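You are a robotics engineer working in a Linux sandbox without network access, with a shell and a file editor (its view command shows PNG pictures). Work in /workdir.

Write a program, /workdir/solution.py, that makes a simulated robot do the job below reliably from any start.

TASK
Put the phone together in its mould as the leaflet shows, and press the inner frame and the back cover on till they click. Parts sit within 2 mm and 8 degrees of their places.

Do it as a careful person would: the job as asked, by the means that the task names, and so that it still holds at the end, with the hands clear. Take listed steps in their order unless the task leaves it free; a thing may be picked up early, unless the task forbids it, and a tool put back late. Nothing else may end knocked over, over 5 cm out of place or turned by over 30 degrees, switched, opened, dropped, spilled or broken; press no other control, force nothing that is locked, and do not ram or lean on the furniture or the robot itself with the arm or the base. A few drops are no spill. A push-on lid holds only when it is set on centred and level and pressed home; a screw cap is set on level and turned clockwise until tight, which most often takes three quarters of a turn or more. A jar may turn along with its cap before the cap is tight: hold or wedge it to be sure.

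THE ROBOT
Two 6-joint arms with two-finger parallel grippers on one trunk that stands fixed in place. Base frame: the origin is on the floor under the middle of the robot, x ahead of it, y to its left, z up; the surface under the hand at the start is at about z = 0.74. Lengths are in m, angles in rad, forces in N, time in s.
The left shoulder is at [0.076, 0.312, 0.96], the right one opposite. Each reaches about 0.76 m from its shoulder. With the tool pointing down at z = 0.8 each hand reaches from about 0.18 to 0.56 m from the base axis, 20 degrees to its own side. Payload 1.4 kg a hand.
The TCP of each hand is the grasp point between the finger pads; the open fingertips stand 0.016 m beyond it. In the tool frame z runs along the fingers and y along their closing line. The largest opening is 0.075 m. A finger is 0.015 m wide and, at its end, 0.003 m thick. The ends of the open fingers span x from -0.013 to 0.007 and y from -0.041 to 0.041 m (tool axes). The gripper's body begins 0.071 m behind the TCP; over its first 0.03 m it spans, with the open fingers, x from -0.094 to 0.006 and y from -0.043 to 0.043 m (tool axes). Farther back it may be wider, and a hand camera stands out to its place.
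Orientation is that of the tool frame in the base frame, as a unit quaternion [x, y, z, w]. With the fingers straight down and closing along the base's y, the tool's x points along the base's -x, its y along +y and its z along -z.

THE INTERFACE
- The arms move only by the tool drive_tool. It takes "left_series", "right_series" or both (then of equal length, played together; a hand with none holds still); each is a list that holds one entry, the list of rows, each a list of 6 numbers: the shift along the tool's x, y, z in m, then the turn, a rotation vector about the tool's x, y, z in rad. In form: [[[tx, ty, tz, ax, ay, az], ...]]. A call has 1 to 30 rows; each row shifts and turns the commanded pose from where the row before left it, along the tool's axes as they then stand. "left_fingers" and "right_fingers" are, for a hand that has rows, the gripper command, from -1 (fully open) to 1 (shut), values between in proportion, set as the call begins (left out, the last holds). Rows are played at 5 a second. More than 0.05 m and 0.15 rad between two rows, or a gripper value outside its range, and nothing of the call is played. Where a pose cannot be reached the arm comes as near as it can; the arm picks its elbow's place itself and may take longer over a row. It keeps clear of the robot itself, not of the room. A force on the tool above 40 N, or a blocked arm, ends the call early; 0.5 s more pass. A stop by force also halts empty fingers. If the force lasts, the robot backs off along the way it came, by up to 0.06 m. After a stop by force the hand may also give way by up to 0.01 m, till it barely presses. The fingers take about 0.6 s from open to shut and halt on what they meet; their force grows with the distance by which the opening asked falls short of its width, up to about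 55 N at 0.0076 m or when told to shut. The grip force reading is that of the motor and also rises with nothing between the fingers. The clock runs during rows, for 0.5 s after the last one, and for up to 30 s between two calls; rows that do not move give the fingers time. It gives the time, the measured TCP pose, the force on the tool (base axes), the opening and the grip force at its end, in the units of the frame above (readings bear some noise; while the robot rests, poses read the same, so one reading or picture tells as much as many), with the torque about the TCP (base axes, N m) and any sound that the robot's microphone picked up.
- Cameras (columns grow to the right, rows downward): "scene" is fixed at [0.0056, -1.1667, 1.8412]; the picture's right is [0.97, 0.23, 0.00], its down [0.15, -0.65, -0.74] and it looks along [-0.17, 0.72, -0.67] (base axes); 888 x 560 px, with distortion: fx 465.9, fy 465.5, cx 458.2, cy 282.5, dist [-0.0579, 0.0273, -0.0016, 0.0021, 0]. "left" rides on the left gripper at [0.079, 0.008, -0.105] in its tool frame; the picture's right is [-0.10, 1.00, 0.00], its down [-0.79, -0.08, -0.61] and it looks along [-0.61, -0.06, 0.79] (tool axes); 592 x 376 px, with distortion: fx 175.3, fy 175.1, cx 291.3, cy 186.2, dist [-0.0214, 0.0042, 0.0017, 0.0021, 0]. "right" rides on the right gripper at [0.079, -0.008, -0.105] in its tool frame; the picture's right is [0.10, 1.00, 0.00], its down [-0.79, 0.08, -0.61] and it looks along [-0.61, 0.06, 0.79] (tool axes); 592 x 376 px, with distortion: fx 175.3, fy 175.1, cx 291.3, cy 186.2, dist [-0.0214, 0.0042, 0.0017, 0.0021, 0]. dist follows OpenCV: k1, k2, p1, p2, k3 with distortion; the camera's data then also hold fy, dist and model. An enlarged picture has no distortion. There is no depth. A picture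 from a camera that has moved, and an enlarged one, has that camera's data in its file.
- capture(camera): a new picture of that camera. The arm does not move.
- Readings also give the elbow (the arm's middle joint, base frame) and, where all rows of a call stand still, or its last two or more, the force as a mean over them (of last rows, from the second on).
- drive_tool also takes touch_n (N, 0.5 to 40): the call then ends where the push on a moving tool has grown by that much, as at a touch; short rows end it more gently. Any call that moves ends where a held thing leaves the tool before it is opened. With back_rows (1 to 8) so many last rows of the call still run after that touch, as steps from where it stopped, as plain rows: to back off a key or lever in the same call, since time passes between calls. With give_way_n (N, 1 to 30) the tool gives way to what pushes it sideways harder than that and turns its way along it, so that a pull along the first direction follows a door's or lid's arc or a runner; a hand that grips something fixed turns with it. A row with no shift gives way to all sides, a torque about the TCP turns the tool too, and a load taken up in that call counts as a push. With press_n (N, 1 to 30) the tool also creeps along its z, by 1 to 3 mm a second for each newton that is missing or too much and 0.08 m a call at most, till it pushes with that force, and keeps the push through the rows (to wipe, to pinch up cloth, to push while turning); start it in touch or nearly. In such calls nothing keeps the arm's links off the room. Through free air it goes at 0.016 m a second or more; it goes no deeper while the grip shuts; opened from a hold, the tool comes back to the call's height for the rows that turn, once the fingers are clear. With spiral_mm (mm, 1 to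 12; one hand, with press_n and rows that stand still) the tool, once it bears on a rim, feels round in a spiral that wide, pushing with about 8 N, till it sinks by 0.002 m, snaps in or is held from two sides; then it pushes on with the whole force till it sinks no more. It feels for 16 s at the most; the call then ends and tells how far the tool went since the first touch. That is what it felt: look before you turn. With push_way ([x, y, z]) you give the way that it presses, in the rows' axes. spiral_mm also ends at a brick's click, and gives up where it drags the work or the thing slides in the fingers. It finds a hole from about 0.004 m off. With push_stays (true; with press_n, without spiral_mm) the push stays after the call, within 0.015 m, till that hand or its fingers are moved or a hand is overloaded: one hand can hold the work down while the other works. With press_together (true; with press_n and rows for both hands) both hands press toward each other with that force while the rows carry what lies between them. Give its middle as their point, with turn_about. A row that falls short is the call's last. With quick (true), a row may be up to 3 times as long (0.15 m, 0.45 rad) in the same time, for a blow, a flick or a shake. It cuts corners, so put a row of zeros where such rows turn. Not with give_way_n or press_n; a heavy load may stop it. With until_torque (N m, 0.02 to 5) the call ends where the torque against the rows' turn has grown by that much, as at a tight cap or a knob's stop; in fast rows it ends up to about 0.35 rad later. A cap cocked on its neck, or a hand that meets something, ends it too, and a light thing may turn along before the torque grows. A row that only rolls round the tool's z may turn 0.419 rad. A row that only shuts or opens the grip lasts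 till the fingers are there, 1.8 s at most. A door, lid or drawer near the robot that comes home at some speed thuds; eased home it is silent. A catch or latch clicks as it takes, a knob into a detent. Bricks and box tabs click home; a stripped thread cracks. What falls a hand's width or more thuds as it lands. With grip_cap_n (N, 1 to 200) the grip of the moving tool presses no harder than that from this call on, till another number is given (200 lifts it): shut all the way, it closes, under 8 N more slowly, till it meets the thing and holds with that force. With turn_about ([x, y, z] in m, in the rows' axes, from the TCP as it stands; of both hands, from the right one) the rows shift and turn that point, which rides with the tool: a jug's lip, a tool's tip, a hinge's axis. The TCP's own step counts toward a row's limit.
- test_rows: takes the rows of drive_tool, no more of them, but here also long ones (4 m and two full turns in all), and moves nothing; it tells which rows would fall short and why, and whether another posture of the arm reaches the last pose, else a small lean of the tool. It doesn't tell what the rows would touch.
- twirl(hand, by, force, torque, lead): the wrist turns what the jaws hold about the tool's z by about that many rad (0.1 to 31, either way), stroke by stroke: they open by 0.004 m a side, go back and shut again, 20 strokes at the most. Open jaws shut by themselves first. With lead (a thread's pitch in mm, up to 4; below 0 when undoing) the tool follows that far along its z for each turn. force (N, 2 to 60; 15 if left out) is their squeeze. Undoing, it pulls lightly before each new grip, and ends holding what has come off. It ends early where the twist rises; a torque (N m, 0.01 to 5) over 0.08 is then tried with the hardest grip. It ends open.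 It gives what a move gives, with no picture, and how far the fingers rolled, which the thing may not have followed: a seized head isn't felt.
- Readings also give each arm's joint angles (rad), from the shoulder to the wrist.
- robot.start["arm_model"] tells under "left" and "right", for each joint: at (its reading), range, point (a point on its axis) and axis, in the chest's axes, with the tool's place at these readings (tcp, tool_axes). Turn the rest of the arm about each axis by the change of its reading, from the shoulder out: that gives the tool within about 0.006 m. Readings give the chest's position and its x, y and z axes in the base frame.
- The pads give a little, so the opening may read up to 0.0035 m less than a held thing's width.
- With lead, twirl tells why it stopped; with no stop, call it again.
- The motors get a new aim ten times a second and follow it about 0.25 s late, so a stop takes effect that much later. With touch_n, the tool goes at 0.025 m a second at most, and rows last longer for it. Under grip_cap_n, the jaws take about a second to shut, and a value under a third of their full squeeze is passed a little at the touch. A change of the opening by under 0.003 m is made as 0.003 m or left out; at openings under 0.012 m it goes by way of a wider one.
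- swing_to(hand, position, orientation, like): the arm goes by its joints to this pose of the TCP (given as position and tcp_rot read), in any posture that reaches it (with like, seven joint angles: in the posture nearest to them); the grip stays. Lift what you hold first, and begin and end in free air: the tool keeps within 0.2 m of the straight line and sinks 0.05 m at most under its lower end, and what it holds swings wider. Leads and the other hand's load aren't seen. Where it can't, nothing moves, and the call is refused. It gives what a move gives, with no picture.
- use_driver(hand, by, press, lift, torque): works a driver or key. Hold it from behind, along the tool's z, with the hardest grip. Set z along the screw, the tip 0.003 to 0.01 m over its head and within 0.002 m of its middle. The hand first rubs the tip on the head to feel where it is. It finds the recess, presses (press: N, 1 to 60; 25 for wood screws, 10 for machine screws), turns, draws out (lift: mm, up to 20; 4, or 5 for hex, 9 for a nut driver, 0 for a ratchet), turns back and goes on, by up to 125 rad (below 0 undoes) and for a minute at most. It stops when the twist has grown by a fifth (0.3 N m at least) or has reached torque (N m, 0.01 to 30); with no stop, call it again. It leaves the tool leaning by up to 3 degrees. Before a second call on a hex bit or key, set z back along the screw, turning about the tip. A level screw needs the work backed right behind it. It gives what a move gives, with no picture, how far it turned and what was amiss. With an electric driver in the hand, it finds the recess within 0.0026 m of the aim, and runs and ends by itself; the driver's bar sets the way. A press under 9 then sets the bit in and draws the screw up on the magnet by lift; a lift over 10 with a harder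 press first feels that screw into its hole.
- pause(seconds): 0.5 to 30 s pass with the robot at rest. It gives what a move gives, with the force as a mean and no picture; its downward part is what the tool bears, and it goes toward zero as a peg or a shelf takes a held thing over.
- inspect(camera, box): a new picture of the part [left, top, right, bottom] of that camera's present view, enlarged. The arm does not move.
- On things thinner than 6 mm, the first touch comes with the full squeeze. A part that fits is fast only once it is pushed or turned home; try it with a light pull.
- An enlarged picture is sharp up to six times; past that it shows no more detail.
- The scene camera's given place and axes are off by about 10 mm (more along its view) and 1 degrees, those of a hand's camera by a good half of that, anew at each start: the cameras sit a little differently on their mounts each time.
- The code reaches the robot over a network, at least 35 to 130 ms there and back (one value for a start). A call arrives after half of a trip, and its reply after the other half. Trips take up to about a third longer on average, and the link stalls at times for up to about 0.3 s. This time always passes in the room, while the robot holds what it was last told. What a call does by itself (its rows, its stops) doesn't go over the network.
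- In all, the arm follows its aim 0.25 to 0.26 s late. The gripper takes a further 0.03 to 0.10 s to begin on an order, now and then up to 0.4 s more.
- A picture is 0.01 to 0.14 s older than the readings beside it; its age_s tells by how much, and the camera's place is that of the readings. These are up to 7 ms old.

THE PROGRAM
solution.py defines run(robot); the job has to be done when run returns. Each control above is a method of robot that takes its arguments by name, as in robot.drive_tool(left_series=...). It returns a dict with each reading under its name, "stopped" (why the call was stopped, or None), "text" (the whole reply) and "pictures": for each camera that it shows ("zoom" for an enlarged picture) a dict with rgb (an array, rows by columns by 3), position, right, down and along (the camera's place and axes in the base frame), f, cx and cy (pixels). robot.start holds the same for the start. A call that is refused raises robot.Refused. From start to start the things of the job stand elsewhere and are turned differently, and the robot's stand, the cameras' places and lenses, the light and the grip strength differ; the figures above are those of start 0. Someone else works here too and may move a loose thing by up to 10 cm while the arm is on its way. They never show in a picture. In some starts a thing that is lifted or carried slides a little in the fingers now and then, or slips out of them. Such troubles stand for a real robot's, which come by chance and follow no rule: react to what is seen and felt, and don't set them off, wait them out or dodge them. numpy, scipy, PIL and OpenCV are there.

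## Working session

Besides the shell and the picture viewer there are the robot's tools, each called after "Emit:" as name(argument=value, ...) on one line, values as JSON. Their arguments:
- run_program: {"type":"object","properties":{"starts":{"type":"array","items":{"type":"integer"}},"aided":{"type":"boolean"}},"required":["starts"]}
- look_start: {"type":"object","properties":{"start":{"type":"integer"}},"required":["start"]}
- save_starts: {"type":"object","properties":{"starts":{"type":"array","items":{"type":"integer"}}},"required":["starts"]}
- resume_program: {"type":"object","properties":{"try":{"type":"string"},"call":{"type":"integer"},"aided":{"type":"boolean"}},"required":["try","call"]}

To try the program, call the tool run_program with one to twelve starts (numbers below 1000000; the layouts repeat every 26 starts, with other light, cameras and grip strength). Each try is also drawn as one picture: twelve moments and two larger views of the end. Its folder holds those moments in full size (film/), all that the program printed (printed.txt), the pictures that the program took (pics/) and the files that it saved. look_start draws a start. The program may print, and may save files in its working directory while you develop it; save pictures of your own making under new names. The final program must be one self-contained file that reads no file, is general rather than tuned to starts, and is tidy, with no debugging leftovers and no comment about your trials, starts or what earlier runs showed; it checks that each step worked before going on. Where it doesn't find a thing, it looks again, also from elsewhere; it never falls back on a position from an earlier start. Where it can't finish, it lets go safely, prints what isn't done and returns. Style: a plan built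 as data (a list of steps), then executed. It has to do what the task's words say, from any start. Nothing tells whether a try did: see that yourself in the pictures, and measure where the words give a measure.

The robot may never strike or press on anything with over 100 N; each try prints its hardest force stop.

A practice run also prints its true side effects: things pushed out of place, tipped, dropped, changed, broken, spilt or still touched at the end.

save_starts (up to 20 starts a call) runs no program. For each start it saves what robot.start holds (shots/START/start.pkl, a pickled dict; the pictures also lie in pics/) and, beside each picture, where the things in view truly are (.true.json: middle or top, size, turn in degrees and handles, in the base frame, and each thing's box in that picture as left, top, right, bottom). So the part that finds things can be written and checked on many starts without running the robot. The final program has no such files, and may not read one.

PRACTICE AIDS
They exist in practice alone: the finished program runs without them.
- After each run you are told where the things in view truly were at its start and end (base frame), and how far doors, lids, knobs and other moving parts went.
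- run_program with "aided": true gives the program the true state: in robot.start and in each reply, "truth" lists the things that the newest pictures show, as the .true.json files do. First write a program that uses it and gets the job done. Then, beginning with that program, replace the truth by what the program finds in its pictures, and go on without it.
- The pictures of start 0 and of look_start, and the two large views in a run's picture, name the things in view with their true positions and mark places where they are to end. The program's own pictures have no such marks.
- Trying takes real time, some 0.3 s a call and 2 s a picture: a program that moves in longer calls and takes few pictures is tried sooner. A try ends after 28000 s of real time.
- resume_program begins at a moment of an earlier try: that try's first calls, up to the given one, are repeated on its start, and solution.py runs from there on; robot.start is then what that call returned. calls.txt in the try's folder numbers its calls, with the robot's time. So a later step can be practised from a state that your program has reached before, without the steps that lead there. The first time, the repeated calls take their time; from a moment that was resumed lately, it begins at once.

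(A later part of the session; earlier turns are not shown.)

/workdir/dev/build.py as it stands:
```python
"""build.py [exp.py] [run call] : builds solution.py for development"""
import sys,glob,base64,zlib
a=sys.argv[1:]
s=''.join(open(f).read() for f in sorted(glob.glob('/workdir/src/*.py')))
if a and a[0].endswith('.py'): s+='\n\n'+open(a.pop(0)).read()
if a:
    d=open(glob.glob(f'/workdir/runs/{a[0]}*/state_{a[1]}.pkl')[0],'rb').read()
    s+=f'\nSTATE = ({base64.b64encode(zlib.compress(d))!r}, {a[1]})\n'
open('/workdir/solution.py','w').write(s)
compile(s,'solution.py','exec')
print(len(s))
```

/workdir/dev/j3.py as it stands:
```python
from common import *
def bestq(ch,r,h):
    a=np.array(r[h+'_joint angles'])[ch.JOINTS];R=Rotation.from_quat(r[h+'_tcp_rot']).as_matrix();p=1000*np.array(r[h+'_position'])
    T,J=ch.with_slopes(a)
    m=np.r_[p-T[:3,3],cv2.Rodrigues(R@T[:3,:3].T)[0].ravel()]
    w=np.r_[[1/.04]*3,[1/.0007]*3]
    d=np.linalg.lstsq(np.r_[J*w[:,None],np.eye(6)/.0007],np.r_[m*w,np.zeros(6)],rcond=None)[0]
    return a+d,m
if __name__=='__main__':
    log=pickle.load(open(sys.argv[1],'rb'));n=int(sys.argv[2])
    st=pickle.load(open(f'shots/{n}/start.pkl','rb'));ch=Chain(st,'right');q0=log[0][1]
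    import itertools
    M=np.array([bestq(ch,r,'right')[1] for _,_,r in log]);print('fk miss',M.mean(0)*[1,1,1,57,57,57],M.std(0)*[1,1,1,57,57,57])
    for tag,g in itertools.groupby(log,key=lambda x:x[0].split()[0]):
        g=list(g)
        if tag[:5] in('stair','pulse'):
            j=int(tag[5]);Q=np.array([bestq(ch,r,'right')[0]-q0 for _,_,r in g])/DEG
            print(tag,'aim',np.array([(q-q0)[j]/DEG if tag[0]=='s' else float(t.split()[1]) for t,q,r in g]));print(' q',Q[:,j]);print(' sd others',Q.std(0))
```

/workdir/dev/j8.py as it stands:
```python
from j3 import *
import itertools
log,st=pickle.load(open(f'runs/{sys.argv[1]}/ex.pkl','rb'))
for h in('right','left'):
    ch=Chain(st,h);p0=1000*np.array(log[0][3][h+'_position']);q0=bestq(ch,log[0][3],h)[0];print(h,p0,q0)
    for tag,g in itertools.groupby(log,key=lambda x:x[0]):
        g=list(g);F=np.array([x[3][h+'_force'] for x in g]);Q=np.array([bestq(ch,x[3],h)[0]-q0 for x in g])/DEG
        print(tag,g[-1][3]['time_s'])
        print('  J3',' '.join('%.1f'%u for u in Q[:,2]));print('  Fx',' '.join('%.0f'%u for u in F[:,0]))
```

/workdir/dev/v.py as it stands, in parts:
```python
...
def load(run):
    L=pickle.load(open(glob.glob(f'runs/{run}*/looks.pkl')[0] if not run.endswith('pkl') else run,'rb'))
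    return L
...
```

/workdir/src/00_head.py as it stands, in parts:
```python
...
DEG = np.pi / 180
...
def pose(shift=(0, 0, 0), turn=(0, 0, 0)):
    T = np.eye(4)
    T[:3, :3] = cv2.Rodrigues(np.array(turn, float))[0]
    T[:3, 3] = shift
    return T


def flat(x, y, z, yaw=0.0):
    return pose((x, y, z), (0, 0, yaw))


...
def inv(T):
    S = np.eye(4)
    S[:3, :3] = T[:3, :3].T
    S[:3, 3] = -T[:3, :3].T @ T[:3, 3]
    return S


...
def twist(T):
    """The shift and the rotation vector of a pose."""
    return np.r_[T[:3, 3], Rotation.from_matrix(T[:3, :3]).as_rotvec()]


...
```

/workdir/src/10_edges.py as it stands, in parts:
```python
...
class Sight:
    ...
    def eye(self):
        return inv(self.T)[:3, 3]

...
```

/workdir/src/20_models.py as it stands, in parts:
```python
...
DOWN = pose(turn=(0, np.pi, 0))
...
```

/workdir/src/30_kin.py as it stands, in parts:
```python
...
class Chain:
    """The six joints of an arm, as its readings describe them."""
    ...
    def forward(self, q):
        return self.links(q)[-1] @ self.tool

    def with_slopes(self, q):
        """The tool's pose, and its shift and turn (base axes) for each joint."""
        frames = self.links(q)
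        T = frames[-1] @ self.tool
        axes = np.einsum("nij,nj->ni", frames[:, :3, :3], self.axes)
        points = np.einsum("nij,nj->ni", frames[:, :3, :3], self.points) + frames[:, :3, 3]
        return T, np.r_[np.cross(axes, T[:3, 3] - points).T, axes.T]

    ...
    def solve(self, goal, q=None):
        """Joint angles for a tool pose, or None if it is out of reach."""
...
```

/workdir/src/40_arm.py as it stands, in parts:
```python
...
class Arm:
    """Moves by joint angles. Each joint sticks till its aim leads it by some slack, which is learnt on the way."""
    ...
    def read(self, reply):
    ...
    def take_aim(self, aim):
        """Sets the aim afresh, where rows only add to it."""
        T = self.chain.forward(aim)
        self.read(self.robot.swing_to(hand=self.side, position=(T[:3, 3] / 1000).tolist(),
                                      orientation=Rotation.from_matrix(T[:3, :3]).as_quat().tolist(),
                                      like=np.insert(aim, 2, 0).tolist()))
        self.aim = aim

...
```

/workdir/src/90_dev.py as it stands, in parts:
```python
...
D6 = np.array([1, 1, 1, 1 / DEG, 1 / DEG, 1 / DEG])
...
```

Emit:
run_program(starts=[18])

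```text
start 18: the program ran to its end; ended at 172 s after 174 calls; force stops 0; side effects: none; picture: runs/024_start18/film.png
truly, at the start (base frame, m): green logic board middle [0.438, -0.015, 0.752], turned -87.0 degrees; yellow charging board middle [0.438, 0.275, 0.752], turned -94.0 degrees; large rear camera middle [0.498, -0.005, 0.753], turned -84.0 degrees; small rear camera middle [0.498, -0.065, 0.753], turned -92.0 degrees; earpiece middle [0.413, -0.07, 0.752], turned -94.0 degrees; loudspeaker middle [0.438, 0.335, 0.752], turned -84.0 degrees; slim battery middle [0.601, 0.135, 0.752], turned -87.0 degrees; dark blue inner frame middle [0.598, 0.283, 0.752], turned -90.0 degrees; orange back cover middle [0.598, -0.013, 0.752], turned -90.0 degrees; stripped phone chassis middle [0.493, 0.135, 0.755], turned -90.0 degrees; aluminium phone mould middle [0.493, 0.135, 0.753], turned -90.0 degrees; blue parts mat middle [0.513, 0.135, 0.745], turned -90.0 degrees
truly, at the end (base frame, m): green logic board middle [0.438, -0.015, 0.752], turned -87.0 degrees; yellow charging board middle [0.438, 0.275, 0.752], turned -94.0 degrees; large rear camera middle [0.498, -0.005, 0.753], turned -84.0 degrees; small rear camera middle [0.498, -0.065, 0.753], turned -92.0 degrees; earpiece middle [0.413, -0.07, 0.752], turned -94.0 degrees; loudspeaker middle [0.438, 0.335, 0.752], turned -84.0 degrees; slim battery middle [0.601, 0.135, 0.752], turned -87.0 degrees; dark blue inner frame middle [0.598, 0.283, 0.752], turned -90.0 degrees; orange back cover middle [0.598, -0.013, 0.752], turned -90.0 degrees; blue parts mat middle [0.513, 0.135, 0.745], turned -90.0 degrees; stripped phone chassis middle [0.493, 0.135, 0.755], turned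 -90.0 degrees; aluminium phone mould middle [0.493, 0.135, 0.753], turned -90.0 degrees; red phone middle [0.701, -0.51, 0.807], turned -90.0 degrees; phone leaflet middle [0.795, 0.129, 0.873], turned -89.0 degrees; blue phone middle [0.701, -0.588, 0.807], turned -90.0 degrees; yellow phone middle [0.701, -0.666, 0.807], turned -90.0 degrees
[0.   1.24 0.42 1.24 1.58 0.01]
```

```bash
cd /workdir; python3 dev/j8.py 024_start18
```

```text
right [ 587.7 -301.   829.4] [-0.    1.25  0.44  1.24  1.58 -0.  ]
alt 0 15.2
  J3 0.0 0.0 0.0 0.0 0.0 0.0 0.0 0.0 0.1 0.1 0.1 0.1 0.1 0.1 0.1 0.1
  Fx 3 3 4 3 4 2 3 4 3 3 4 3 2 3 3 2
alt 0.03 27.4
  J3 0.1 0.1 0.1 0.1 0.1 0.1 0.1 0.2 0.2 0.2 0.2 0.2 0.2 0.2 0.2 0.2
  Fx 2 2 2 2 3 2 3 2 1 2 2 2 3 2 2 1
alt 0.1 39.5
  J3 0.2 0.2 0.2 0.2 0.2 0.2 0.2 0.1 0.1 0.1 0.1 0.1 0.1 0.6 0.6 0.6
  Fx 2 3 2 2 1 4 3 -10 -4 -5 -5 -4 -5 6 6 5
alt 0.3 51.5
  J3 -0.0 0.0 0.0 0.3 0.3 0.3 0.3 0.2 0.2 0.2 0.3 0.3 0.3 0.4 0.4 0.4
  Fx -15 5 4 6 -2 1 2 2 2 2 2 2 2 2 3 2
alt 1 64.0
  J3 0.3 0.4 0.4 0.4 0.4 0.4 0.4 1.4 1.4 1.4 1.4 -0.3 1.0 1.0 0.9 0.8
  Fx 0 -8 -3 3 3 5 10 -3 2 4 3 -4 -6 2 2 0
alt 3 77.3
  J3 0.8 0.8 0.8 0.8 0.8 0.8 0.8 0.8 0.5 0.2 0.0 0.1 -0.5 -0.7 -0.8 -1.3
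  Fx -9 -3 -8 -3 -2 -1 -10 -5 -5 -14 -8 -3 -12 -13 -8 -8
ramp 107.9
  J3 -1.3 -0.9 -0.9 -0.9 -0.9 1.6 1.6 2.8 2.8 2.8 2.7 2.6 2.5 2.5 2.5 2.7 4.5 4.4 4.4 4.4 4.4 4.4 4.4 4.4 4.4 4.4 4.4 4.9 4.9 4.9 5.3 5.3 5.4 5.6 5.6 5.6 5.6 5.7 5.7 6.2
  Fx -6 2 2 2 2 -5 -2 -1 5 4 -12 -3 -3 -3 -3 -2 12 2 2 1 0 0 -0 1 1 1 1 9 8 8 10 10 10 10 10 9 9 9 9 10
ramp back 159.1
  J3 6.3 6.3 6.3 6.5 6.5 6.6 6.6 6.6 6.6 6.6 6.7 6.7 6.7 6.7 6.7 6.7 6.7 6.7 6.7 6.8
  Fx 10 9 8 10 10 9 8 9 8 7 8 7 7 6 7 6 6 7 5 5
touch 172.0
  J3 6.7 6.8 6.8 6.8 7.3 7.1 7.0 7.0 6.6 6.5 7.0 7.0 7.0 7.0 7.1 7.1
  Fx -3 -8 -3 -2 10 15 6 7 9 0 8 8 7 7 6 8
left [593.8 299.4 840.1] [0.   1.25 0.41 1.25 1.58 0.01]
alt 0 15.2
  J3 0.0 -0.1 -0.0 -0.5 -0.5 -0.5 -0.6 -0.6 -0.6 -0.6 -0.6 -0.6 -0.7 -0.7 -0.7 -0.7
  Fx -12 -12 -11 -10 -10 -10 -11 -10 -11 -10 -9 -9 -10 -9 -9 -8
alt 0.03 27.4
  J3 -0.9 -0.9 -0.9 -0.8 -0.8 -0.8 -0.8 -0.8 -0.8 -0.8 -0.8 -0.8 -0.9 -1.1 -1.4 -1.2
  Fx 3 4 3 3 3 3 3 2 2 2 2 2 -10 -9 3 6
alt 0.1 39.5
  J3 -1.2 -1.2 -1.2 -1.1 -1.1 -0.5 -0.5 -1.4 -1.4 -1.4 -1.4 -1.4 -1.4 -1.5 -1.5 -1.5
  Fx 6 6 5 5 5 -2 -2 -19 -13 -14 -14 -14 -14 -10 -11 -11
alt 0.3 51.5
  J3 -1.6 -1.6 -1.6 -1.6 -1.6 -1.6 -2.2 -2.3 -1.9 -1.9 -1.9 -1.9 -1.9 -1.8 -2.1 -2.1
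  Fx -4 -8 -9 -9 -9 -9 0 3 -4 -4 -3 -5 -3 -4 1 -0
alt 1 64.0
  J3 -1.9 1.5 1.6 1.7 1.8 3.6 4.3 1.9 0.6 1.2 2.0 1.4 1.7 1.8 1.8 1.5
  Fx 4 14 13 10 10 2 -5 -13 -4 10 -1 6 -1 -5 -4 10
alt 3 77.3
  J3 1.4 2.2 1.3 1.1 0.8 0.9 -1.3 -0.6 2.5 1.7 2.4 1.9 1.4 2.1 1.9 2.6
  Fx 11 -12 11 -12 -6 -8 4 4 14 2 -5 4 -11 -12 11 -6
ramp 107.9
  J3 2.5 2.4 2.4 2.4 2.4 2.4 -0.5 0.5 0.4 0.4 1.3 1.3 1.7 1.7 1.7 1.6 1.6 1.6 1.6 1.3 1.3 1.3 1.3 1.1 1.1 1.1 1.1 1.1 1.1 1.1 1.1 1.1 1.0 -0.3 -0.4 -0.4 -0.4 -0.4 1.2 1.2
  Fx -9 -7 -6 -6 -6 -5 -12 11 8 8 13 8 -3 -2 -2 -4 -3 -3 -2 9 8 9 4 0 1 0 -0 1 1 1 -0 1 2 4 0 -1 -1 -0 11 -8
ramp back 159.1
  J3 1.1 1.1 1.0 0.7 0.7 0.6 0.6 0.6 0.5 0.5 0.5 0.5 0.4 0.4 0.4 0.4 0.4 0.4 0.3 0.3
  Fx -6 -7 -7 -4 -6 -4 -5 -3 -4 -4 -3 -4 -4 -3 -3 -3 -3 -4 -1 -2
touch 172.0
  J3 0.3 0.3 0.2 0.2 1.0 1.5 0.7 1.8 1.8 1.8 1.8 1.8 1.8 1.8 0.8 0.8
  Fx -7 -2 1 -7 7 -7 12 -3 -3 -2 -2 -2 -2 -3 -7 -7
```

```bash
cd /workdir; cat > dev/j9.py <<'E'
from j3 import *
log,st=pickle.load(open(f'runs/024_start18/ex.pkl','rb'))
for h,a,b in(('right',36,56),('left',26,44)):
    ch=Chain(st,h)
    for tag,R,L,r in log[a:b]:
        print(tag,r[h+'_position'],r[h+'_tcp_rot'],r[h+'_joint angles'],r[h+'_force'],r[h+'_moment'],r[h+'_elbow'])
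log,st=pickle.load(open(f'runs/022_start18/ex.pkl','rb'))
for h in('right','left'):
    ch=Chain(st,h);M=np.array([bestq(ch,x[3],h)[1] for x in log])*D6;P=np.array([1000*np.array(x[3][h+'_position']) for x in log])
    from scipy.ndimage import uniform_filter1d
    P-=uniform_filter1d(P,15,axis=0,mode='nearest')
    print(np.corrcoef(np.c_[P[1:],M[:-1],M[1:],P[:-1]].T)[:3])
    A=np.array([x[3][h+'_joint angles'] for x in log]);print([np.unique(A[:,j]).tolist() for j in (0,1,4)])
E
python3 dev/j9.py
```

```text
alt 0.1 [0.5872, -0.301, 0.829] [-0.001, 0.995, -0.002, 0.104] [0.0, 1.248, 0.0, 0.445, 1.241, 1.576, -0.003] [1.3, -0.4, -0.4] [-0.02, -0.02, 0.03] [0.3301, -0.3001, 1.0439]
alt 0.1 [0.5872, -0.301, 0.829] [-0.001, 0.995, -0.002, 0.104] [0.0, 1.248, 0.0, 0.445, 1.241, 1.576, -0.003] [3.6, 0.2, 0.4] [-0.02, 0.04, 0.02] [0.3301, -0.3001, 1.0439]
alt 0.1 [0.5872, -0.301, 0.829] [-0.001, 0.995, -0.002, 0.104] [0.0, 1.248, 0.0, 0.445, 1.241, 1.576, -0.003] [2.6, 0.3, -0.2] [-0.04, 0.03, 0.05] [0.3301, -0.3001, 1.0439]
alt 0.1 [0.5872, -0.3011, 0.8289] [-0.001, 0.995, -0.002, 0.104] [0.0, 1.25, 0.0, 0.443, 1.241, 1.576, -0.003] [-10.1, 0.7, -1.5] [-0.07, -0.11, 0.01] [0.3302, -0.3, 1.0429]
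alt 0.1 [0.5874, -0.3011, 0.8292] [-0.001, 0.995, -0.002, 0.104] [0.0, 1.248, 0.0, 0.443, 1.241, 1.576, -0.003] [-4.5, -1.1, -1.3] [-0.04, 0.0, -0.01] [0.33, -0.3, 1.0438]
alt 0.1 [0.5874, -0.3011, 0.8293] [-0.001, 0.995, -0.002, 0.104] [0.0, 1.248, 0.0, 0.443, 1.241, 1.576, -0.003] [-4.8, -0.1, -1.0] [-0.02, -0.03, 0.01] [0.33, -0.3, 1.0438]
alt 0.1 [0.5875, -0.3011, 0.8293] [-0.001, 0.995, -0.002, 0.104] [0.0, 1.248, 0.0, 0.443, 1.241, 1.576, -0.003] [-4.6, -0.9, -0.5] [-0.05, -0.03, 0.0] [0.33, -0.3, 1.0438]
alt 0.1 [0.5875, -0.3011, 0.8293] [-0.001, 0.995, -0.002, 0.104] [0.0, 1.248, 0.0, 0.443, 1.241, 1.576, -0.003] [-4.3, 0.1, -0.7] [-0.04, -0.05, 0.05] [0.33, -0.3, 1.0438]
alt 0.1 [0.5875, -0.3011, 0.8294] [-0.001, 0.995, -0.002, 0.105] [0.0, 1.248, 0.0, 0.443, 1.241, 1.576, -0.003] [-4.7, -0.1, -1.0] [-0.04, -0.05, 0.06] [0.33, -0.3, 1.0438]
alt 0.1 [0.587, -0.3011, 0.8277] [-0.001, 0.995, -0.002, 0.103] [0.0, 1.248, 0.0, 0.452, 1.236, 1.576, -0.003] [5.6, -0.2, 1.0] [-0.02, 0.06, -0.01] [0.33, -0.3, 1.0438]
alt 0.1 [0.5869, -0.3011, 0.8275] [-0.001, 0.995, -0.002, 0.103] [0.0, 1.248, 0.0, 0.452, 1.237, 1.576, -0.003] [5.7, 0.2, 0.3] [-0.02, 0.06, 0.01] [0.33, -0.3, 1.0438]
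alt 0.1 [0.5869, -0.3011, 0.8275] [-0.001, 0.995, -0.002, 0.102] [0.0, 1.248, 0.0, 0.452, 1.237, 1.576, -0.003] [5.1, 0.6, 0.0] [-0.1, 0.03, 0.03] [0.33, -0.3, 1.0438]
alt 0.3 [0.5876, -0.3009, 0.8292] [-0.001, 0.995, -0.002, 0.104] [0.0, 1.25, 0.0, 0.442, 1.243, 1.576, -0.003] [-15.3, 0.0, -1.3] [-0.01, -0.12, 0.03] [0.331, -0.2999, 1.0429]
alt 0.3 [0.588, -0.3007, 0.8294] [-0.001, 0.995, -0.002, 0.105] [0.0, 1.25, 0.0, 0.443, 1.241, 1.576, -0.003] [4.7, -0.1, 0.5] [0.01, 0.01, 0.03] [0.3299, -0.2999, 1.0441]
alt 0.3 [0.5879, -0.3007, 0.8293] [-0.001, 0.995, -0.002, 0.105] [0.0, 1.25, 0.0, 0.443, 1.241, 1.576, -0.003] [3.7, -0.1, -1.1] [-0.05, -0.01, 0.03] [0.33, -0.2999, 1.043]
alt 0.3 [0.5867, -0.3006, 0.828] [-0.001, 0.995, -0.002, 0.103] [0.0, 1.25, 0.0, 0.447, 1.239, 1.576, -0.003] [5.5, 0.2, 0.4] [-0.03, 0.04, 0.01] [0.33, -0.3001, 1.044]
alt 0.3 [0.5866, -0.3001, 0.8278] [-0.001, 0.995, -0.002, 0.102] [0.002, 1.25, 0.0, 0.447, 1.241, 1.576, -0.003] [-2.5, -0.2, -1.1] [-0.03, -0.04, 0.07] [0.3299, -0.3, 1.0431]
alt 0.3 [0.5867, -0.3005, 0.828] [-0.001, 0.995, -0.002, 0.102] [0.0, 1.25, 0.0, 0.447, 1.241, 1.576, -0.003] [1.3, 0.1, 0.2] [-0.04, 0.03, 0.02] [0.3299, -0.3, 1.0431]
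alt 0.3 [0.5867, -0.3005, 0.828] [-0.001, 0.995, -0.002, 0.102] [0.0, 1.25, 0.0, 0.447, 1.241, 1.576, -0.003] [2.3, -1.0, -0.7] [-0.02, 0.01, 0.04] [0.3299, -0.3002, 1.0439]
alt 0.3 [0.5871, -0.3015, 0.8282] [-0.001, 0.995, -0.002, 0.102] [0.0, 1.25, 0.0, 0.447, 1.241, 1.576, -0.003] [2.5, 0.7, -0.6] [0.0, 0.02, 0.04] [0.3299, -0.3002, 1.0439]
alt 0.03 [0.5892, 0.2996, 0.8344] [-0.002, 0.994, 0.003, 0.107] [0.002, 1.262, 0.0, 0.394, 1.269, 1.576, 0.005] [1.5, -0.5, 1.4] [0.01, 0.05, 0.07] [0.3321, 0.299, 1.04]
alt 0.03 [0.5891, 0.2996, 0.8343] [-0.002, 0.994, 0.003, 0.107] [0.002, 1.262, 0.0, 0.394, 1.269, 1.576, 0.005] [2.0, -0.7, 1.3] [-0.02, 0.05, 0.05] [0.3321, 0.299, 1.04]
alt 0.03 [0.5894, 0.2994, 0.8351] [-0.002, 0.994, 0.003, 0.108] [0.002, 1.262, 0.0, 0.393, 1.271, 1.576, 0.005] [-9.7, -0.7, -1.9] [0.05, -0.11, 0.07] [0.3321, 0.299, 1.04]
alt 0.03 [0.5903, 0.2995, 0.8361] [-0.002, 0.994, 0.003, 0.11] [0.002, 1.262, 0.0, 0.389, 1.271, 1.576, 0.005] [-8.6, -0.1, -0.1] [0.01, -0.08, 0.05] [0.3321, 0.299, 1.04]
alt 0.03 [0.5876, 0.299, 0.8298] [-0.002, 0.995, 0.003, 0.102] [0.003, 1.276, 0.0, 0.384, 1.278, 1.576, 0.005] [2.7, 0.2, 1.4] [0.05, 0.06, 0.05] [0.3329, 0.2991, 1.0371]
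alt 0.03 [0.587, 0.2995, 0.8292] [-0.002, 0.995, 0.003, 0.1] [0.002, 1.276, 0.0, 0.387, 1.276, 1.576, 0.005] [5.8, 0.1, 0.9] [0.02, 0.11, 0.05] [0.3329, 0.2991, 1.0371]
alt 0.1 [0.5869, 0.2995, 0.8292] [-0.002, 0.995, 0.003, 0.1] [0.002, 1.276, 0.0, 0.387, 1.276, 1.576, 0.005] [5.5, -0.5, 0.4] [0.02, 0.05, 0.02] [0.3329, 0.2991, 1.0371]
alt 0.1 [0.5869, 0.2995, 0.8292] [-0.002, 0.995, 0.003, 0.1] [0.002, 1.276, 0.0, 0.387, 1.276, 1.576, 0.005] [6.0, 0.0, 0.8] [-0.02, 0.08, 0.08] [0.3329, 0.2991, 1.0371]
alt 0.1 [0.5869, 0.2995, 0.8291] [-0.002, 0.995, 0.003, 0.1] [0.002, 1.276, 0.0, 0.387, 1.276, 1.576, 0.005] [4.9, 0.8, 0.3] [0.02, 0.04, 0.06] [0.3329, 0.2991, 1.0371]
alt 0.1 [0.5868, 0.2995, 0.8291] [-0.002, 0.995, 0.003, 0.1] [0.002, 1.276, 0.0, 0.389, 1.276, 1.576, 0.005] [5.0, -0.4, 0.7] [0.02, 0.04, 0.07] [0.3329, 0.2991, 1.0371]
alt 0.1 [0.5868, 0.2995, 0.8291] [-0.002, 0.995, 0.003, 0.1] [0.002, 1.276, 0.0, 0.389, 1.276, 1.576, 0.005] [5.3, -0.3, 0.9] [0.02, 0.06, 0.07] [0.3329, 0.2991, 1.0371]
alt 0.1 [0.5865, 0.2999, 0.8288] [-0.002, 0.995, 0.003, 0.1] [0.002, 1.271, 0.0, 0.4, 1.271, 1.576, 0.005] [-2.0, 0.0, -1.1] [0.03, -0.03, 0.07] [0.3319, 0.3001, 1.0381]
alt 0.1 [0.5866, 0.3, 0.8289] [-0.002, 0.995, 0.003, 0.1] [0.002, 1.271, 0.0, 0.4, 1.271, 1.576, 0.005] [-2.5, -0.7, -0.3] [0.0, -0.03, 0.06] [0.3319, 0.3001, 1.0381]
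alt 0.1 [0.5864, 0.2997, 0.8312] [-0.002, 0.995, 0.003, 0.099] [0.002, 1.274, 0.0, 0.384, 1.283, 1.576, 0.005] [-19.3, -0.5, -1.9] [-0.01, -0.16, 0.07] [0.3318, 0.299, 1.0372]
alt 0.1 [0.5861, 0.2998, 0.8311] [-0.002, 0.995, 0.003, 0.099] [0.002, 1.274, 0.0, 0.384, 1.285, 1.576, 0.005] [-13.3, 0.2, -0.6] [0.02, -0.06, 0.05] [0.3318, 0.299, 1.0372]
alt 0.1 [0.5861, 0.2998, 0.831] [-0.002, 0.995, 0.003, 0.099] [0.002, 1.274, 0.0, 0.384, 1.285, 1.576, 0.005] [-14.3, 0.0, -1.3] [0.05, -0.08, 0.07] [0.3318, 0.299, 1.0372]
alt 0.1 [0.5861, 0.2998, 0.831] [-0.002, 0.995, 0.003, 0.098] [0.002, 1.274, 0.0, 0.384, 1.285, 1.576, 0.005] [-13.8, -0.4, -1.4] [0.02, -0.08, 0.08] [0.3331, 0.2991, 1.0369]
alt 0.1 [0.5861, 0.2998, 0.8309] [-0.002, 0.995, 0.003, 0.098] [0.002, 1.274, 0.0, 0.384, 1.285, 1.576, 0.005] [-13.8, -0.1, -0.9] [0.02, -0.1, 0.04] [0.3331, 0.2991, 1.0369]
[[ 1.    0.05  0.04  0.05  0.09  0.09 -0.1  -0.03  0.13  0.01  0.03 -0.14 -0.46  0.06 -0.05 -0.02  0.    0.18]
 [ 0.05  1.    0.27  0.02 -0.01 -0.04  0.06 -0.09  0.04 -0.18 -0.04 -0.06 -0.22  0.06  0.01 -0.12  0.11 -0.11]
 [ 0.04  0.27  1.    0.08 -0.01 -0.    0.01  0.    0.04  0.07  0.08  0.02 -0.51 -0.28  0.17 -0.25 -0.04  0.14]]
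[[0.002, 0.003, 0.005, 0.007, 0.009, 0.01, 0.012], [0.74, 0.742, 0.744, 0.745, 0.747, 0.749, 0.75, 0.752, 0.754, 0.756, 0.757, 0.759, 0.761, 0.763, 0.764], [1.011, 1.012, 1.014, 1.016, 1.018, 1.019, 1.021, 1.023, 1.025, 1.026]]
[[ 1.   -0.04  0.59 -0.13 -0.13 -0.1   0.06  0.04  0.02  0.07 -0.05  0.1   0.02  0.02  0.08 -0.14  0.   -0.06]
 [-0.04  1.   -0.06  0.03 -0.07 -0.1  -0.1   0.08 -0.02 -0.04  0.11 -0.04 -0.07  0.01 -0.04 -0.    0.33 -0.01]
 [ 0.59 -0.06  1.   -0.06 -0.04 -0.03 -0.1  -0.04  0.02 -0.17 -0.11  0.05  0.05  0.06  0.01  0.09  0.02  0.15]]
[[-0.009, -0.007, -0.005, -0.003], [1.098, 1.1, 1.101, 1.103, 1.105, 1.107, 1.108, 1.11, 1.112, 1.114, 1.115, 1.117, 1.119, 1.121, 1.122, 1.124, 1.126, 1.127, 1.129, 1.131, 1.133, 1.134, 1.136, 1.138, 1.14, 1.141, 1.145, 1.147], [1.101, 1.108, 1.112, 1.114, 1.115, 1.117, 1.119, 1.121, 1.122, 1.124, 1.126, 1.127, 1.129, 1.131, 1.133, 1.134, 1.136, 1.138, 1.141, 1.143, 1.145, 1.147, 1.148, 1.15, 1.152, 1.155]]
```

```bash
cd /workdir; cat > dev/j10.py <<'E'
from j3 import *
from scipy.ndimage import uniform_filter1d
log,st=pickle.load(open(f'runs/022_start18/ex.pkl','rb'))
for h in('right','left'):
    ch=Chain(st,h);A=np.array([1000*np.array(x[3][h+'_position']) for x in log]);Q=np.array([bestq(ch,x[3],h)[0] for x in log])/DEG
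    P=np.c_[A,Q[:,:3]];P=P-uniform_filter1d(P,15,axis=0,mode='nearest')
    fr=A-np.round(A)
    print(h,P.std(0));print(np.corrcoef(np.c_[P[1:],fr[:-1],P[:-1,:3]].T)[:6,6:])
    for per in (1,2,5):
        print(per,np.abs([[np.mean(P[1:,i]*np.exp(2j*np.pi*A[:-1,k]/per))/P[:,i].std() for k in range(3)] for i in range(6)]).T)
E
python3 dev/j10.py; head -c 1500 runs/024_start18/calls.txt; ls runs/024_start18
```

```text
right [0.82 0.46 0.69 0.06 0.18 0.22]
[[-0.06 -0.1  -0.08 -0.02  0.    0.18]
 [-0.01  0.18 -0.02 -0.12  0.11 -0.11]
 [-0.04  0.01  0.05 -0.25 -0.04  0.14]
 [-0.02  0.19 -0.03 -0.13  0.1  -0.12]
 [-0.   -0.06 -0.1   0.24  0.02 -0.01]
 [ 0.04  0.09  0.1  -0.12 -0.   -0.12]]
1 [[0.11 0.11 0.09 0.11 0.1  0.1 ]
 [0.1  0.06 0.07 0.07 0.09 0.1 ]
 [0.05 0.04 0.02 0.04 0.06 0.07]]
2 [[0.11 0.1  0.11 0.1  0.1  0.1 ]
 [0.11 0.07 0.11 0.06 0.14 0.13]
 [0.02 0.08 0.21 0.08 0.16 0.05]]
5 [[0.03 0.12 0.07 0.13 0.06 0.03]
 [0.11 0.09 0.02 0.09 0.08 0.1 ]
 [0.03 0.07 0.11 0.08 0.1  0.05]]
left [0.67 0.23 1.19 0.02 0.35 0.56]
[[-0.1   0.1  -0.06 -0.14  0.   -0.06]
 [ 0.12  0.12 -0.24 -0.    0.33 -0.01]
 [-0.06  0.16  0.04  0.09  0.02  0.15]
 [-0.17 -0.11  0.23 -0.03 -0.32 -0.04]
 [ 0.05 -0.24 -0.03 -0.18 -0.06 -0.26]
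 [-0.03  0.21  0.01  0.17  0.07  0.25]]
1 [[0.09 0.08 0.14 0.13 0.15 0.12]
 [0.08 0.09 0.08 0.1  0.12 0.11]
 [0.13 0.11 0.04 0.1  0.04 0.07]]
2 [[0.05 0.08 0.15 0.09 0.12 0.08]
 [0.04 0.12 0.05 0.12 0.06 0.08]
 [0.04 0.16 0.06 0.15 0.04 0.02]]
5 [[0.1  0.11 0.03 0.11 0.09 0.11]
 [0.01 0.14 0.02 0.15 0.02 0.01]
 [0.03 0.23 0.02 0.21 0.06 0.07]]
1 1.6 s swing_to
2 3.2 s swing_to
3 4.0 s drive_tool
4 4.7 s drive_tool
5 5.5 s drive_tool
6 6.2 s drive_tool
7 7.0 s drive_tool
8 7.7 s drive_tool
9 8.5 s drive_tool
10 9.2 s drive_tool
11 10.0 s drive_tool
12 10.7 s drive_tool
13 11.5 s drive_tool
14 12.2 s drive_tool
15 13.0 s drive_tool
16 13.7 s drive_tool
17 14.5 s drive_tool
18 15.2 s drive_tool
19 16.0 s drive_tool
20 16.9 s drive_tool
21 17.6 s drive_tool
22 18.4 s drive_tool
23 19.1 s drive_tool
24 19.9 s drive_tool
25 20.6 s drive_tool
26 21.4 s drive_tool
27 22.1 s drive_tool
28 22.9 s drive_tool
29 23.6 s drive_tool
30 24.4 s drive_tool
31 25.1 s drive_tool
32 25.9 s drive_tool
33 26.7 s drive_tool
34 27.4 s drive_tool
35 28.2 s drive_tool
36 28.9 s drive_tool
37 29.7 s drive_tool
38 30.5 s drive_tool
39 31.2 s drive_tool
40 32.0 s drive_tool
41 32.7 s drive_tool
42 33.5 s drive_tool
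43 34.2 s drive_tool
44 35.0 s drive_tool
45 35.7 s drive_tool
46 36.5 s drive_tool
47 37.2 s drive_tool
48 38.0 s drive_tool
49 38.7 s drive_tool
50 39.5 s drive_tool
51 40.2 s drive_tool
52 41.0 s drive_tool
53 41.8 s drive_tool
54 42.5 s drive_tool
55 43.2 s drive_tool
56 44.0 s drive_tool
57 44.8 s drive_tool
58 45.5 s drive_tool
59 46.2 s drive_tool
60 47.0 s drive_tool
61 47.7 s drive_tool
62 48.5 s drive_tool
63 49.2 s drive_tool
64 50.0 s drive_tool
65 50.8 s drive_tool
66 51.5 s drive_tool
67 52.3 s drive_tool
68 53.0 s drive_tool
69 53.8 s drive_tool
70 54.5 s drive_tool
71 55.3 s drive_tool
72 56.1 s drive_tool
73 56.9 s dcalls.txt
ex.pkl
film
film.png
log.txt
looks.pkl
pics
printed.txt
solution.py
```

```bash
cd /workdir; cat > exp/e5.py <<'E'
def bestq(ch, r, h):
    a = np.array(r[h + '_joint angles'])[ch.JOINTS]
    T, J = ch.with_slopes(a)
    m = np.r_[1000 * np.array(r[h + '_position']) - T[:3, 3], cv2.Rodrigues(Rotation.from_quat(r[h + '_tcp_rot']).as_matrix() @ T[:3, :3].T)[0].ravel()]
    w = np.r_[[1 / .1] * 3, [1 / .0007] * 3]
    return a + np.linalg.lstsq(np.r_[J * w[:, None], np.eye(6) / .0006], np.r_[m * w, np.zeros(6)], rcond=None)[0]


def plain_run(robot):
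    rng = np.random.default_rng(int(robot.start["left_position"][0] * 1e4))
    arms = [Arm(robot, s, np.eye(4)) for s in ("right", "left")]
    log = []
    U = np.array((1000, 1000, 1000, 1, 1, 1))
    for a in arms:
        a.take_aim(a.q)
        a.cmd = a.chain.forward(a.q)

    def play(tag, seqs, **info):
        series = {}
        for a, aims in zip(arms, seqs):
            rows = []
            for q in aims:
                row = (twist(inv(a.cmd) @ a.chain.forward(q)) / U).round(4)
                a.cmd = a.cmd @ pose(*(row * U).reshape(2, 3))
                rows.append(row.tolist())
            series[a.side + "_series"] = [rows]
            a.aim = aims[-1]
        r = robot.drive_tool(**series)
        before = [a.q for a in arms]
        for a in arms:
            a.q = bestq(a.chain, r, a.side)
        log.append((tag, np.array(seqs), dict(info, before=before, after=[a.q for a in arms]), {k: v for k, v in r.items() if k not in ("pictures", "text")}))

    try:
        for (r, pitch) in ((370, 0), (465, 10), (480, 6)):
            q0 = []
            for a in arms:
                s = np.sign(a.chain.points[0, 1])
                q0.append(a.chain.solve(flat(60 + r * np.cos(.2), s * (300 - r * np.sin(.2)), 810, -s * 0.2) @ pose(turn=(0, -pitch * DEG, 0)) @ DOWN))
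            play("go", [np.linspace(a.aim, q, 16)[1:] for a, q in zip(arms, q0)], q0=q0)
            slack = np.array([0.2, 0.8, 0.45, 0.6, 0.5, 0.25]) * DEG
            for rep in range(80):
                seqs, infos = [], []
                n, rest = rng.choice([2, 5]), rng.integers(2)
                for a, q in zip(arms, q0):
                    way = rng.choice([-1, 1], 6) * (rng.random(6) < (1 if rep % 4 == 0 else 0.35))
                    goal = np.where(way, q + rng.uniform(-.3, .3, 6) * DEG, a.q)
                    far = np.where(way > 0, np.minimum(goal - 0.6 * DEG, a.q), np.maximum(goal + 0.6 * DEG, a.q))
                    back, end = np.where(way, far - way * slack, goal), goal + way * slack
                    seqs.append([(a.aim + back) / 2, back, back] + list(np.linspace(back, end, n + 1)[1:]) + [end] + [goal] * rest)
                    infos.append((way, goal, end))
                play("try", seqs, infos=infos, n=n, rest=rest, r=r)
    finally:
        pickle.dump((log, {k: v for k, v in robot.start.items() if k != "pictures"}), open("ex.pkl", "wb"))
E
python3 dev/build.py exp/e5.py; cat > dev/j11.py <<'E'
from common import *
for run in sys.argv[1:]:
  log,st=pickle.load(open(f'runs/{run}/ex.pkl','rb'))
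  for k,h in enumerate(('right','left')):
    ch=Chain(st,h)
    for R in dict.fromkeys(x[2]['r'] for x in log if x[0]=='try'):
        G=[x[2] for x in log if x[0]=='try' and x[2]['r']==R]
        W=np.array([g['infos'][k][0] for g in G]);L=np.array([g['infos'][k][2]-g['after'][k] for g in G])/DEG;D=np.array([g['after'][k]-g['before'][k] for g in G])/DEG
        up=np.array([L[W[:,j]>0,j].mean() for j in range(6)]);dn=np.array([L[W[:,j]<0,j].mean() for j in range(6)])
        res=L-np.where(W>0,up,dn)
        print(run,h[0],R,'el %.2f'%G[0]['after'][k][2],'centre',(up+dn)/2,'kin',(up-dn)/2,'sd',np.array([res[W[:,j]!=0,j].std() for j in range(6)]),'idle',np.array([np.sqrt((D[W[:,j]==0,j]**2).mean()) for j in range(6)]))
E
```

```text
80665
```

Emit:
run_program(starts=[18,3])

```text
start 18: the program ran to its end; ended at 532 s after 245 calls; force stops 0; side effects: none; picture: runs/025_start18/film.png
truly, at the start (base frame, m): green logic board middle [0.438, -0.015, 0.752], turned -87.0 degrees; yellow charging board middle [0.438, 0.275, 0.752], turned -94.0 degrees; large rear camera middle [0.498, -0.005, 0.753], turned -84.0 degrees; small rear camera middle [0.498, -0.065, 0.753], turned -92.0 degrees; earpiece middle [0.413, -0.07, 0.752], turned -94.0 degrees; loudspeaker middle [0.438, 0.335, 0.752], turned -84.0 degrees; slim battery middle [0.601, 0.135, 0.752], turned -87.0 degrees; dark blue inner frame middle [0.598, 0.283, 0.752], turned -90.0 degrees; orange back cover middle [0.598, -0.013, 0.752], turned -90.0 degrees; stripped phone chassis middle [0.493, 0.135, 0.755], turned -90.0 degrees; aluminium phone mould middle [0.493, 0.135, 0.753], turned -90.0 degrees; blue parts mat middle [0.513, 0.135, 0.745], turned -90.0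 degrees
truly, at the end (base frame, m): green logic board middle [0.438, -0.015, 0.752], turned -87.0 degrees; yellow charging board middle [0.438, 0.275, 0.752], turned -94.0 degrees; large rear camera middle [0.498, -0.005, 0.753], turned -84.0 degrees; small rear camera middle [0.498, -0.065, 0.753], turned -92.0 degrees; tiny selfie camera middle [0.453, -0.07, 0.752], turned -87.0 degrees; earpiece middle [0.413, -0.07, 0.752], turned -94.0 degrees; loudspeaker middle [0.438, 0.335, 0.752], turned -84.0 degrees; slim battery middle [0.601, 0.135, 0.752], turned -87.0 degrees; dark blue inner frame middle [0.598, 0.283, 0.752], turned -90.0 degrees; orange back cover middle [0.598, -0.013, 0.752], turned -90.0 degrees; stripped phone chassis middle [0.493, 0.135, 0.755], turned -90.0 degrees; blue parts mat middle [0.513, 0.135, 0.745], turned -90.0 degrees; aluminium phone mould middle [0.493, 0.135, 0.753], turned -90.0 degrees; phone leaflet middle [0.795, 0.129, 0.873], turned -89.0 degrees; red phone middle [0.701, -0.51, 0.807], turned -90.0 degrees; blue phone middle [0.701, -0.588, 0.807], turned -90.0 degrees

start 3: the program ran to its end; ended at 555 s after 245 calls; force stops 0; side effects: none; picture: runs/025_start3/film.png
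truly, at the start (base frame, m): green logic board middle [0.497, 0.193, 0.752], turned -42.0 degrees; yellow charging board middle [0.292, 0.398, 0.752], turned -49.0 degrees; large rear camera middle [0.532, 0.243, 0.753], turned -39.0 degrees; small rear camera middle [0.575, 0.2, 0.753], turned -47.0 degrees; loudspeaker middle [0.25, 0.441, 0.752], turned -39.0 degrees; vibration motor middle [0.334, 0.441, 0.752], turned -47.0 degrees; slim battery middle [0.506, 0.414, 0.752], turned -42.0 degrees; dark blue inner frame middle [0.4, 0.517, 0.752], turned -45.0 degrees; orange back cover middle [0.609, 0.308, 0.752], turned -45.0 degrees; stripped phone chassis middle [0.43, 0.338, 0.755], turned -45.0 degrees; aluminium phone mould middle [0.43, 0.338, 0.753], turned -45.0 degrees; blue parts mat middle [0.444, 0.352, 0.745], turned -45.0 degrees
truly, at the end (base frame, m): green logic board middle [0.497, 0.193, 0.752], turned -42.0 degrees; yellow charging board middle [0.292, 0.398, 0.752], turned -49.0 degrees; large rear camera middle [0.532, 0.243, 0.753], turned -39.0 degrees; small rear camera middle [0.575, 0.2, 0.753], turned -47.0 degrees; tiny selfie camera middle [0.547, 0.165, 0.752], turned -42.0 degrees; earpiece middle [0.518, 0.136, 0.752], turned -49.0 degrees; loudspeaker middle [0.25, 0.441, 0.752], turned -39.0 degrees; vibration motor middle [0.334, 0.441, 0.752], turned -47.0 degrees; slim battery middle [0.506, 0.414, 0.752], turned -42.0 degrees; dark blue inner frame middle [0.4, 0.517, 0.752], turned -45.0 degrees; orange back cover middle [0.609, 0.308, 0.752], turned -45.0 degrees; stripped phone chassis middle [0.43, 0.338, 0.755], turned -45.0 degrees; aluminium phone mould middle [0.43, 0.338, 0.753], turned -45.0 degrees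; blue parts mat middle [0.444, 0.352, 0.745], turned -45.0 degrees; phone leaflet middle [0.71, 0.491, 0.873], turned -52.0 degrees
```

```bash
cd /workdir; python3 dev/j11.py 025_start18 025_start3
```

```text
025_start18 r 370 el 1.58 centre [ 0.03 -0.13 -0.13  0.06 -0.06 -0.  ] kin [0.29 0.96 0.41 0.59 0.47 0.36] sd [0.09 0.17 0.22 0.19 0.12 0.11] idle [0.07 0.03 0.09 0.1  0.06 0.05]
025_start18 r 465 el 1.22 centre [ 0.04 -0.11 -0.2   0.05 -0.04 -0.03] kin [0.31 0.96 0.43 0.48 0.45 0.35] sd [0.07 0.13 0.28 0.15 0.15 0.12] idle [0.08 0.05 0.17 0.14 0.06 0.05]
025_start18 r 480 el 0.90 centre [ 0.07 -0.22  0.01  0.02  0.05 -0.02] kin [0.29 0.98 0.33 0.5  0.51 0.39] sd [0.08 0.23 0.37 0.32 0.14 0.13] idle [0.08 0.06 0.3  0.24 0.08 0.06]
025_start18 l 370 el 1.58 centre [-0.04 -0.13 -0.08 -0.08  0.01 -0.04] kin [0.29 0.98 0.42 0.52 0.59 0.34] sd [0.08 0.12 0.22 0.18 0.12 0.12] idle [0.09 0.04 0.09 0.1  0.07 0.05]
025_start18 l 465 el 1.21 centre [ 0.02 -0.22 -0.1  -0.09  0.12 -0.03] kin [0.31 0.96 0.26 0.47 0.55 0.41] sd [0.09 0.21 0.33 0.24 0.1  0.12] idle [0.07 0.05 0.16 0.16 0.07 0.05]
025_start18 l 480 el 0.89 centre [ 0.01 -0.07 -0.19  0.03  0.19  0.02] kin [0.3  0.92 0.43 0.41 0.55 0.38] sd [0.08 0.14 0.42 0.27 0.13 0.12] idle [0.08 0.05 0.27 0.21 0.06 0.05]
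025_start3 r 370 el 1.59 centre [-0.04 -0.31  0.12 -0.2  -0.04 -0.  ] kin [0.27 1.01 0.51 0.54 0.53 0.36] sd [0.08 0.11 0.2  0.2  0.15 0.13] idle [0.07 0.03 0.07 0.16 0.07 0.04]
025_start3 r 465 el 1.21 centre [-0.04 -0.4   0.24 -0.22 -0.1   0.13] kin [0.27 1.01 0.44 0.52 0.57 0.31] sd [0.07 0.13 0.27 0.24 0.14 0.1 ] idle [0.07 0.05 0.14 0.25 0.07 0.06]
025_start3 r 480 el 0.90 centre [-0.04 -0.54  0.44 -0.41 -0.11  0.04] kin [0.29 1.09 0.35 0.41 0.55 0.38] sd [0.07 0.25 0.38 0.32 0.12 0.1 ] idle [0.07 0.13 0.42 0.4  0.06 0.06]
025_start3 l 370 el 1.58 centre [ 0.02 -0.18 -0.12 -0.04 -0.04  0.08] kin [0.31 1.01 0.47 0.6  0.51 0.4 ] sd [0.08 0.12 0.22 0.18 0.12 0.09] idle [0.08 0.04 0.06 0.09 0.08 0.05]
025_start3 l 465 el 1.21 centre [ 0.03 -0.18 -0.01  0.    0.06  0.01] kin [0.33 0.97 0.43 0.57 0.52 0.41] sd [0.06 0.14 0.24 0.23 0.15 0.11] idle [0.09 0.05 0.12 0.11 0.07 0.05]
025_start3 l 480 el 0.92 centre [ 0.05 -0.35  0.21 -0.28  0.04 -0.08] kin [0.31 0.92 0.36 0.5  0.5  0.4 ] sd [0.07 0.19 0.36 0.26 0.11 0.11] idle [0.07 0.06 0.23 0.22 0.05 0.05]
```

```bash
cd /workdir; cat > dev/j12.py <<'E'
from common import *
rows=[]
for run in sys.argv[1:]:
  log,st=pickle.load(open(f'runs/{run}/ex.pkl','rb'))
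  for k,h in enumerate(('right','left')):
    ch=Chain(st,h)
    for R in dict.fromkeys(x[2]['r'] for x in log if x[0]=='try'):
        G=[x[2] for x in log if x[0]=='try' and x[2]['r']==R]
        W=np.array([g['infos'][k][0] for g in G]);L=np.array([g['infos'][k][2]-g['after'][k] for g in G])/DEG;D=np.array([g['after'][k]-g['before'][k] for g in G])/DEG
        c=np.array([L[W[:,j]>0,j].mean()+L[W[:,j]<0,j].mean() for j in range(6)])/2
        J=ch.with_slopes(G[0]['after'][k])[1]
        for i in range(1,len(G)): rows.append(dict(R=R,W=W[i],L=L[i]-c,D=D[i],n=G[i]['n'],rest=G[i]['rest'],prest=G[i-1]['rest'],pW=W[i-1],J=J,all=(W[i]!=0).all()))
def A(rs,k):return np.array([r[k] for r in rs])
for R in (370,465,480):
  for key,v in(('n',2),('n',5),('rest',0),('rest',1)):
    rs=[r for r in rows if r['R']==R and r[key]==v];W,L=A(rs,'W'),A(rs,'L');M=np.where(W!=0,L*W,np.nan)
    print(R,key,v,np.nanmean(M,0),np.nanstd(M,0))
  rs=[r for r in rows if r['R']==R and r['prest']];W,D=A(rs,'W'),A(rs,'D');M=np.where(W==0,D,np.nan)
  print(' idle after rest',np.sqrt(np.nanmean(M**2,0)),np.nanpercentile(np.abs(M),50,axis=0),np.nanpercentile(np.abs(M),95,axis=0))
  rs=[r for r in rows if r['R']==R and r['all']];W,L=A(rs,'W'),A(rs,'L');rest=A(rs,'rest')[:,None]
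  for v in(0,1):
      m=rest[:,0]==v;L[m]-=W[m]*(L*W)[m].mean(0)
  X=np.einsum('nij,nj->ni',A(rs,'J'),L*DEG)*D6;print(' cart',X.std(0),len(X),np.percentile(np.abs(X),95,axis=0))
E
python3 dev/j12.py 025_start18 025_start3
```

```text
370 n 2 [0.32 1.02 0.52 0.54 0.51 0.37] [0.08 0.13 0.21 0.17 0.14 0.11]
370 n 5 [0.27 0.96 0.4  0.58 0.53 0.36] [0.08 0.13 0.22 0.21 0.13 0.12]
370 rest 0 [0.27 0.96 0.44 0.52 0.48 0.35] [0.08 0.13 0.22 0.21 0.14 0.12]
370 rest 1 [0.32 1.02 0.47 0.59 0.56 0.38] [0.08 0.13 0.23 0.16 0.12 0.1 ]
 idle after rest [0.07 0.03 0.08 0.1  0.06 0.05] [0.06 0.02 0.03 0.08 0.02 0.03] [0.13 0.06 0.16 0.19 0.12 0.1 ]
 cart [0.97 0.48 0.73 0.13 0.2  0.11] 76 [2.08 1.   1.34 0.23 0.42 0.22]
465 n 2 [0.31 0.97 0.44 0.52 0.49 0.36] [0.08 0.16 0.33 0.21 0.14 0.13]
465 n 5 [0.3  0.97 0.34 0.5  0.55 0.38] [0.07 0.14 0.25 0.23 0.14 0.12]
465 rest 0 [0.27 0.93 0.35 0.46 0.44 0.36] [0.07 0.16 0.32 0.24 0.12 0.13]
465 rest 1 [0.33 1.   0.43 0.55 0.59 0.38] [0.07 0.14 0.26 0.2  0.11 0.12]
 idle after rest [0.07 0.05 0.13 0.15 0.06 0.05] [0.04 0.03 0.09 0.09 0.03 0.04] [0.14 0.1  0.25 0.32 0.13 0.11]
 cart [1.19 0.54 1.21 0.13 0.24 0.13] 77 [2.34 1.03 2.53 0.25 0.42 0.23]
480 n 2 [0.31 0.98 0.37 0.45 0.5  0.37] [0.08 0.22 0.38 0.31 0.12 0.12]
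480 n 5 [0.28 0.97 0.34 0.47 0.56 0.41] [0.07 0.21 0.37 0.3  0.12 0.11]
480 rest 0 [0.27 0.95 0.29 0.39 0.47 0.38] [0.07 0.2  0.35 0.31 0.12 0.12]
480 rest 1 [0.33 0.99 0.42 0.53 0.57 0.4 ] [0.07 0.22 0.39 0.28 0.11 0.11]
 idle after rest [0.08 0.08 0.28 0.24 0.06 0.05] [0.05 0.03 0.09 0.09 0.04 0.03] [0.15 0.17 0.72 0.55 0.11 0.12]
 cart [1.27 0.62 1.76 0.14 0.32 0.11] 76 [2.59 1.4  3.44 0.24 0.64 0.23]
```

```bash
cd /workdir; python3 - <<'E'
s=open('exp/e5.py').read()
a=s.index("    try:\n");b=s.index("    finally")
s=s[:a]+'''    SLACK = np.array([0.33, 1.0, 0.44, 0.56, 0.56, 0.38]) * DEG
    V = dict(a=(8, (1, 0), 1), b=(8, (1, .5, 0), 1), c=(8, (1, .75, .5, .25, 0), 1), d=(8, (1, .7, .45, .25, .1, .03, 0), 1),
             e=(14, (1, .75, .5, .25, 0), 1.6), f=(14, (1, .7, .45, .25, .1, .03, 0), 1.6), g=(8, np.linspace(1, 0, 13), 1), h=(5, (1, .6, .25, 0), .7))
    try:
        for (r, pitch) in ((430, 0), (490, 10)):
            q0 = []
            for a in arms:
                s = np.sign(a.chain.points[0, 1])
                q0.append(a.chain.solve(flat(60 + r * np.cos(.2), s * (300 - r * np.sin(.2)), 810, -s * 0.2) @ pose(turn=(0, -pitch * DEG, 0)) @ DOWN))
            play("go", [np.linspace(a.aim, q, 16)[1:] for a, q in zip(arms, q0)], q0=q0)
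            for rep in range(14):
              for name, (h, shares, k) in V.items():
                seqs, infos = [], []
                for a, q in zip(arms, q0):
                    goal = q + rng.uniform(-.1, .1, 6) * DEG
                    S = a.chain.with_slopes(goal)[1][:3]
                    way = np.array([0, 0, -0.7, 0, 0.6, 0.5]) * DEG * k
                    way[[0, 1, 3]] = np.linalg.solve(S[:, [0, 1, 3]], (0, 0, h) - S @ way)
                    lead = np.sign(way) * SLACK
                    seqs.append([a.q + lead, (a.q + goal + way) / 2 + lead, goal + way + lead, goal + way + lead] + [goal + way * u - lead for u in shares] + [goal - lead, goal])
                    infos.append((way, goal))
                play("try", seqs, infos=infos, name=name, r=r)
'''+s[b:]
open('exp/e6.py','w').write(s)
E
python3 dev/build.py exp/e6.py; cat > dev/j13.py <<'E'
from common import *
X={}
for run in sys.argv[1:]:
  log,st=pickle.load(open(f'runs/{run}/ex.pkl','rb'))
  for k,h in enumerate(('right','left')):
    ch=Chain(st,h)
    for x in log:
        if x[0]!='try':continue
        g=x[2];way,goal=g['infos'][k];q=g['after'][k];B=flat(0,0,0,-goal[0])
        J=ch.with_slopes(goal)[1];d=J@(q-goal);X.setdefault((g['r'],g['name']),{}).setdefault((run,k),[]).append(np.r_[B[:3,:3]@d[:3],B[:3,:3]@d[3:]/DEG,(q-goal)*np.sign(way)/DEG])
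    print(goal[2],way/DEG)
for key,G in X.items():
    G=[np.array(g) for g in G.values()];print(key,'sd',np.sqrt(np.mean([g.var(0,ddof=1) for g in G],0)),'mean',np.mean([g.mean(0) for g in G],0)[[0,1,2,6,7,8,9,10,11]])
E
```

```text
80901
```

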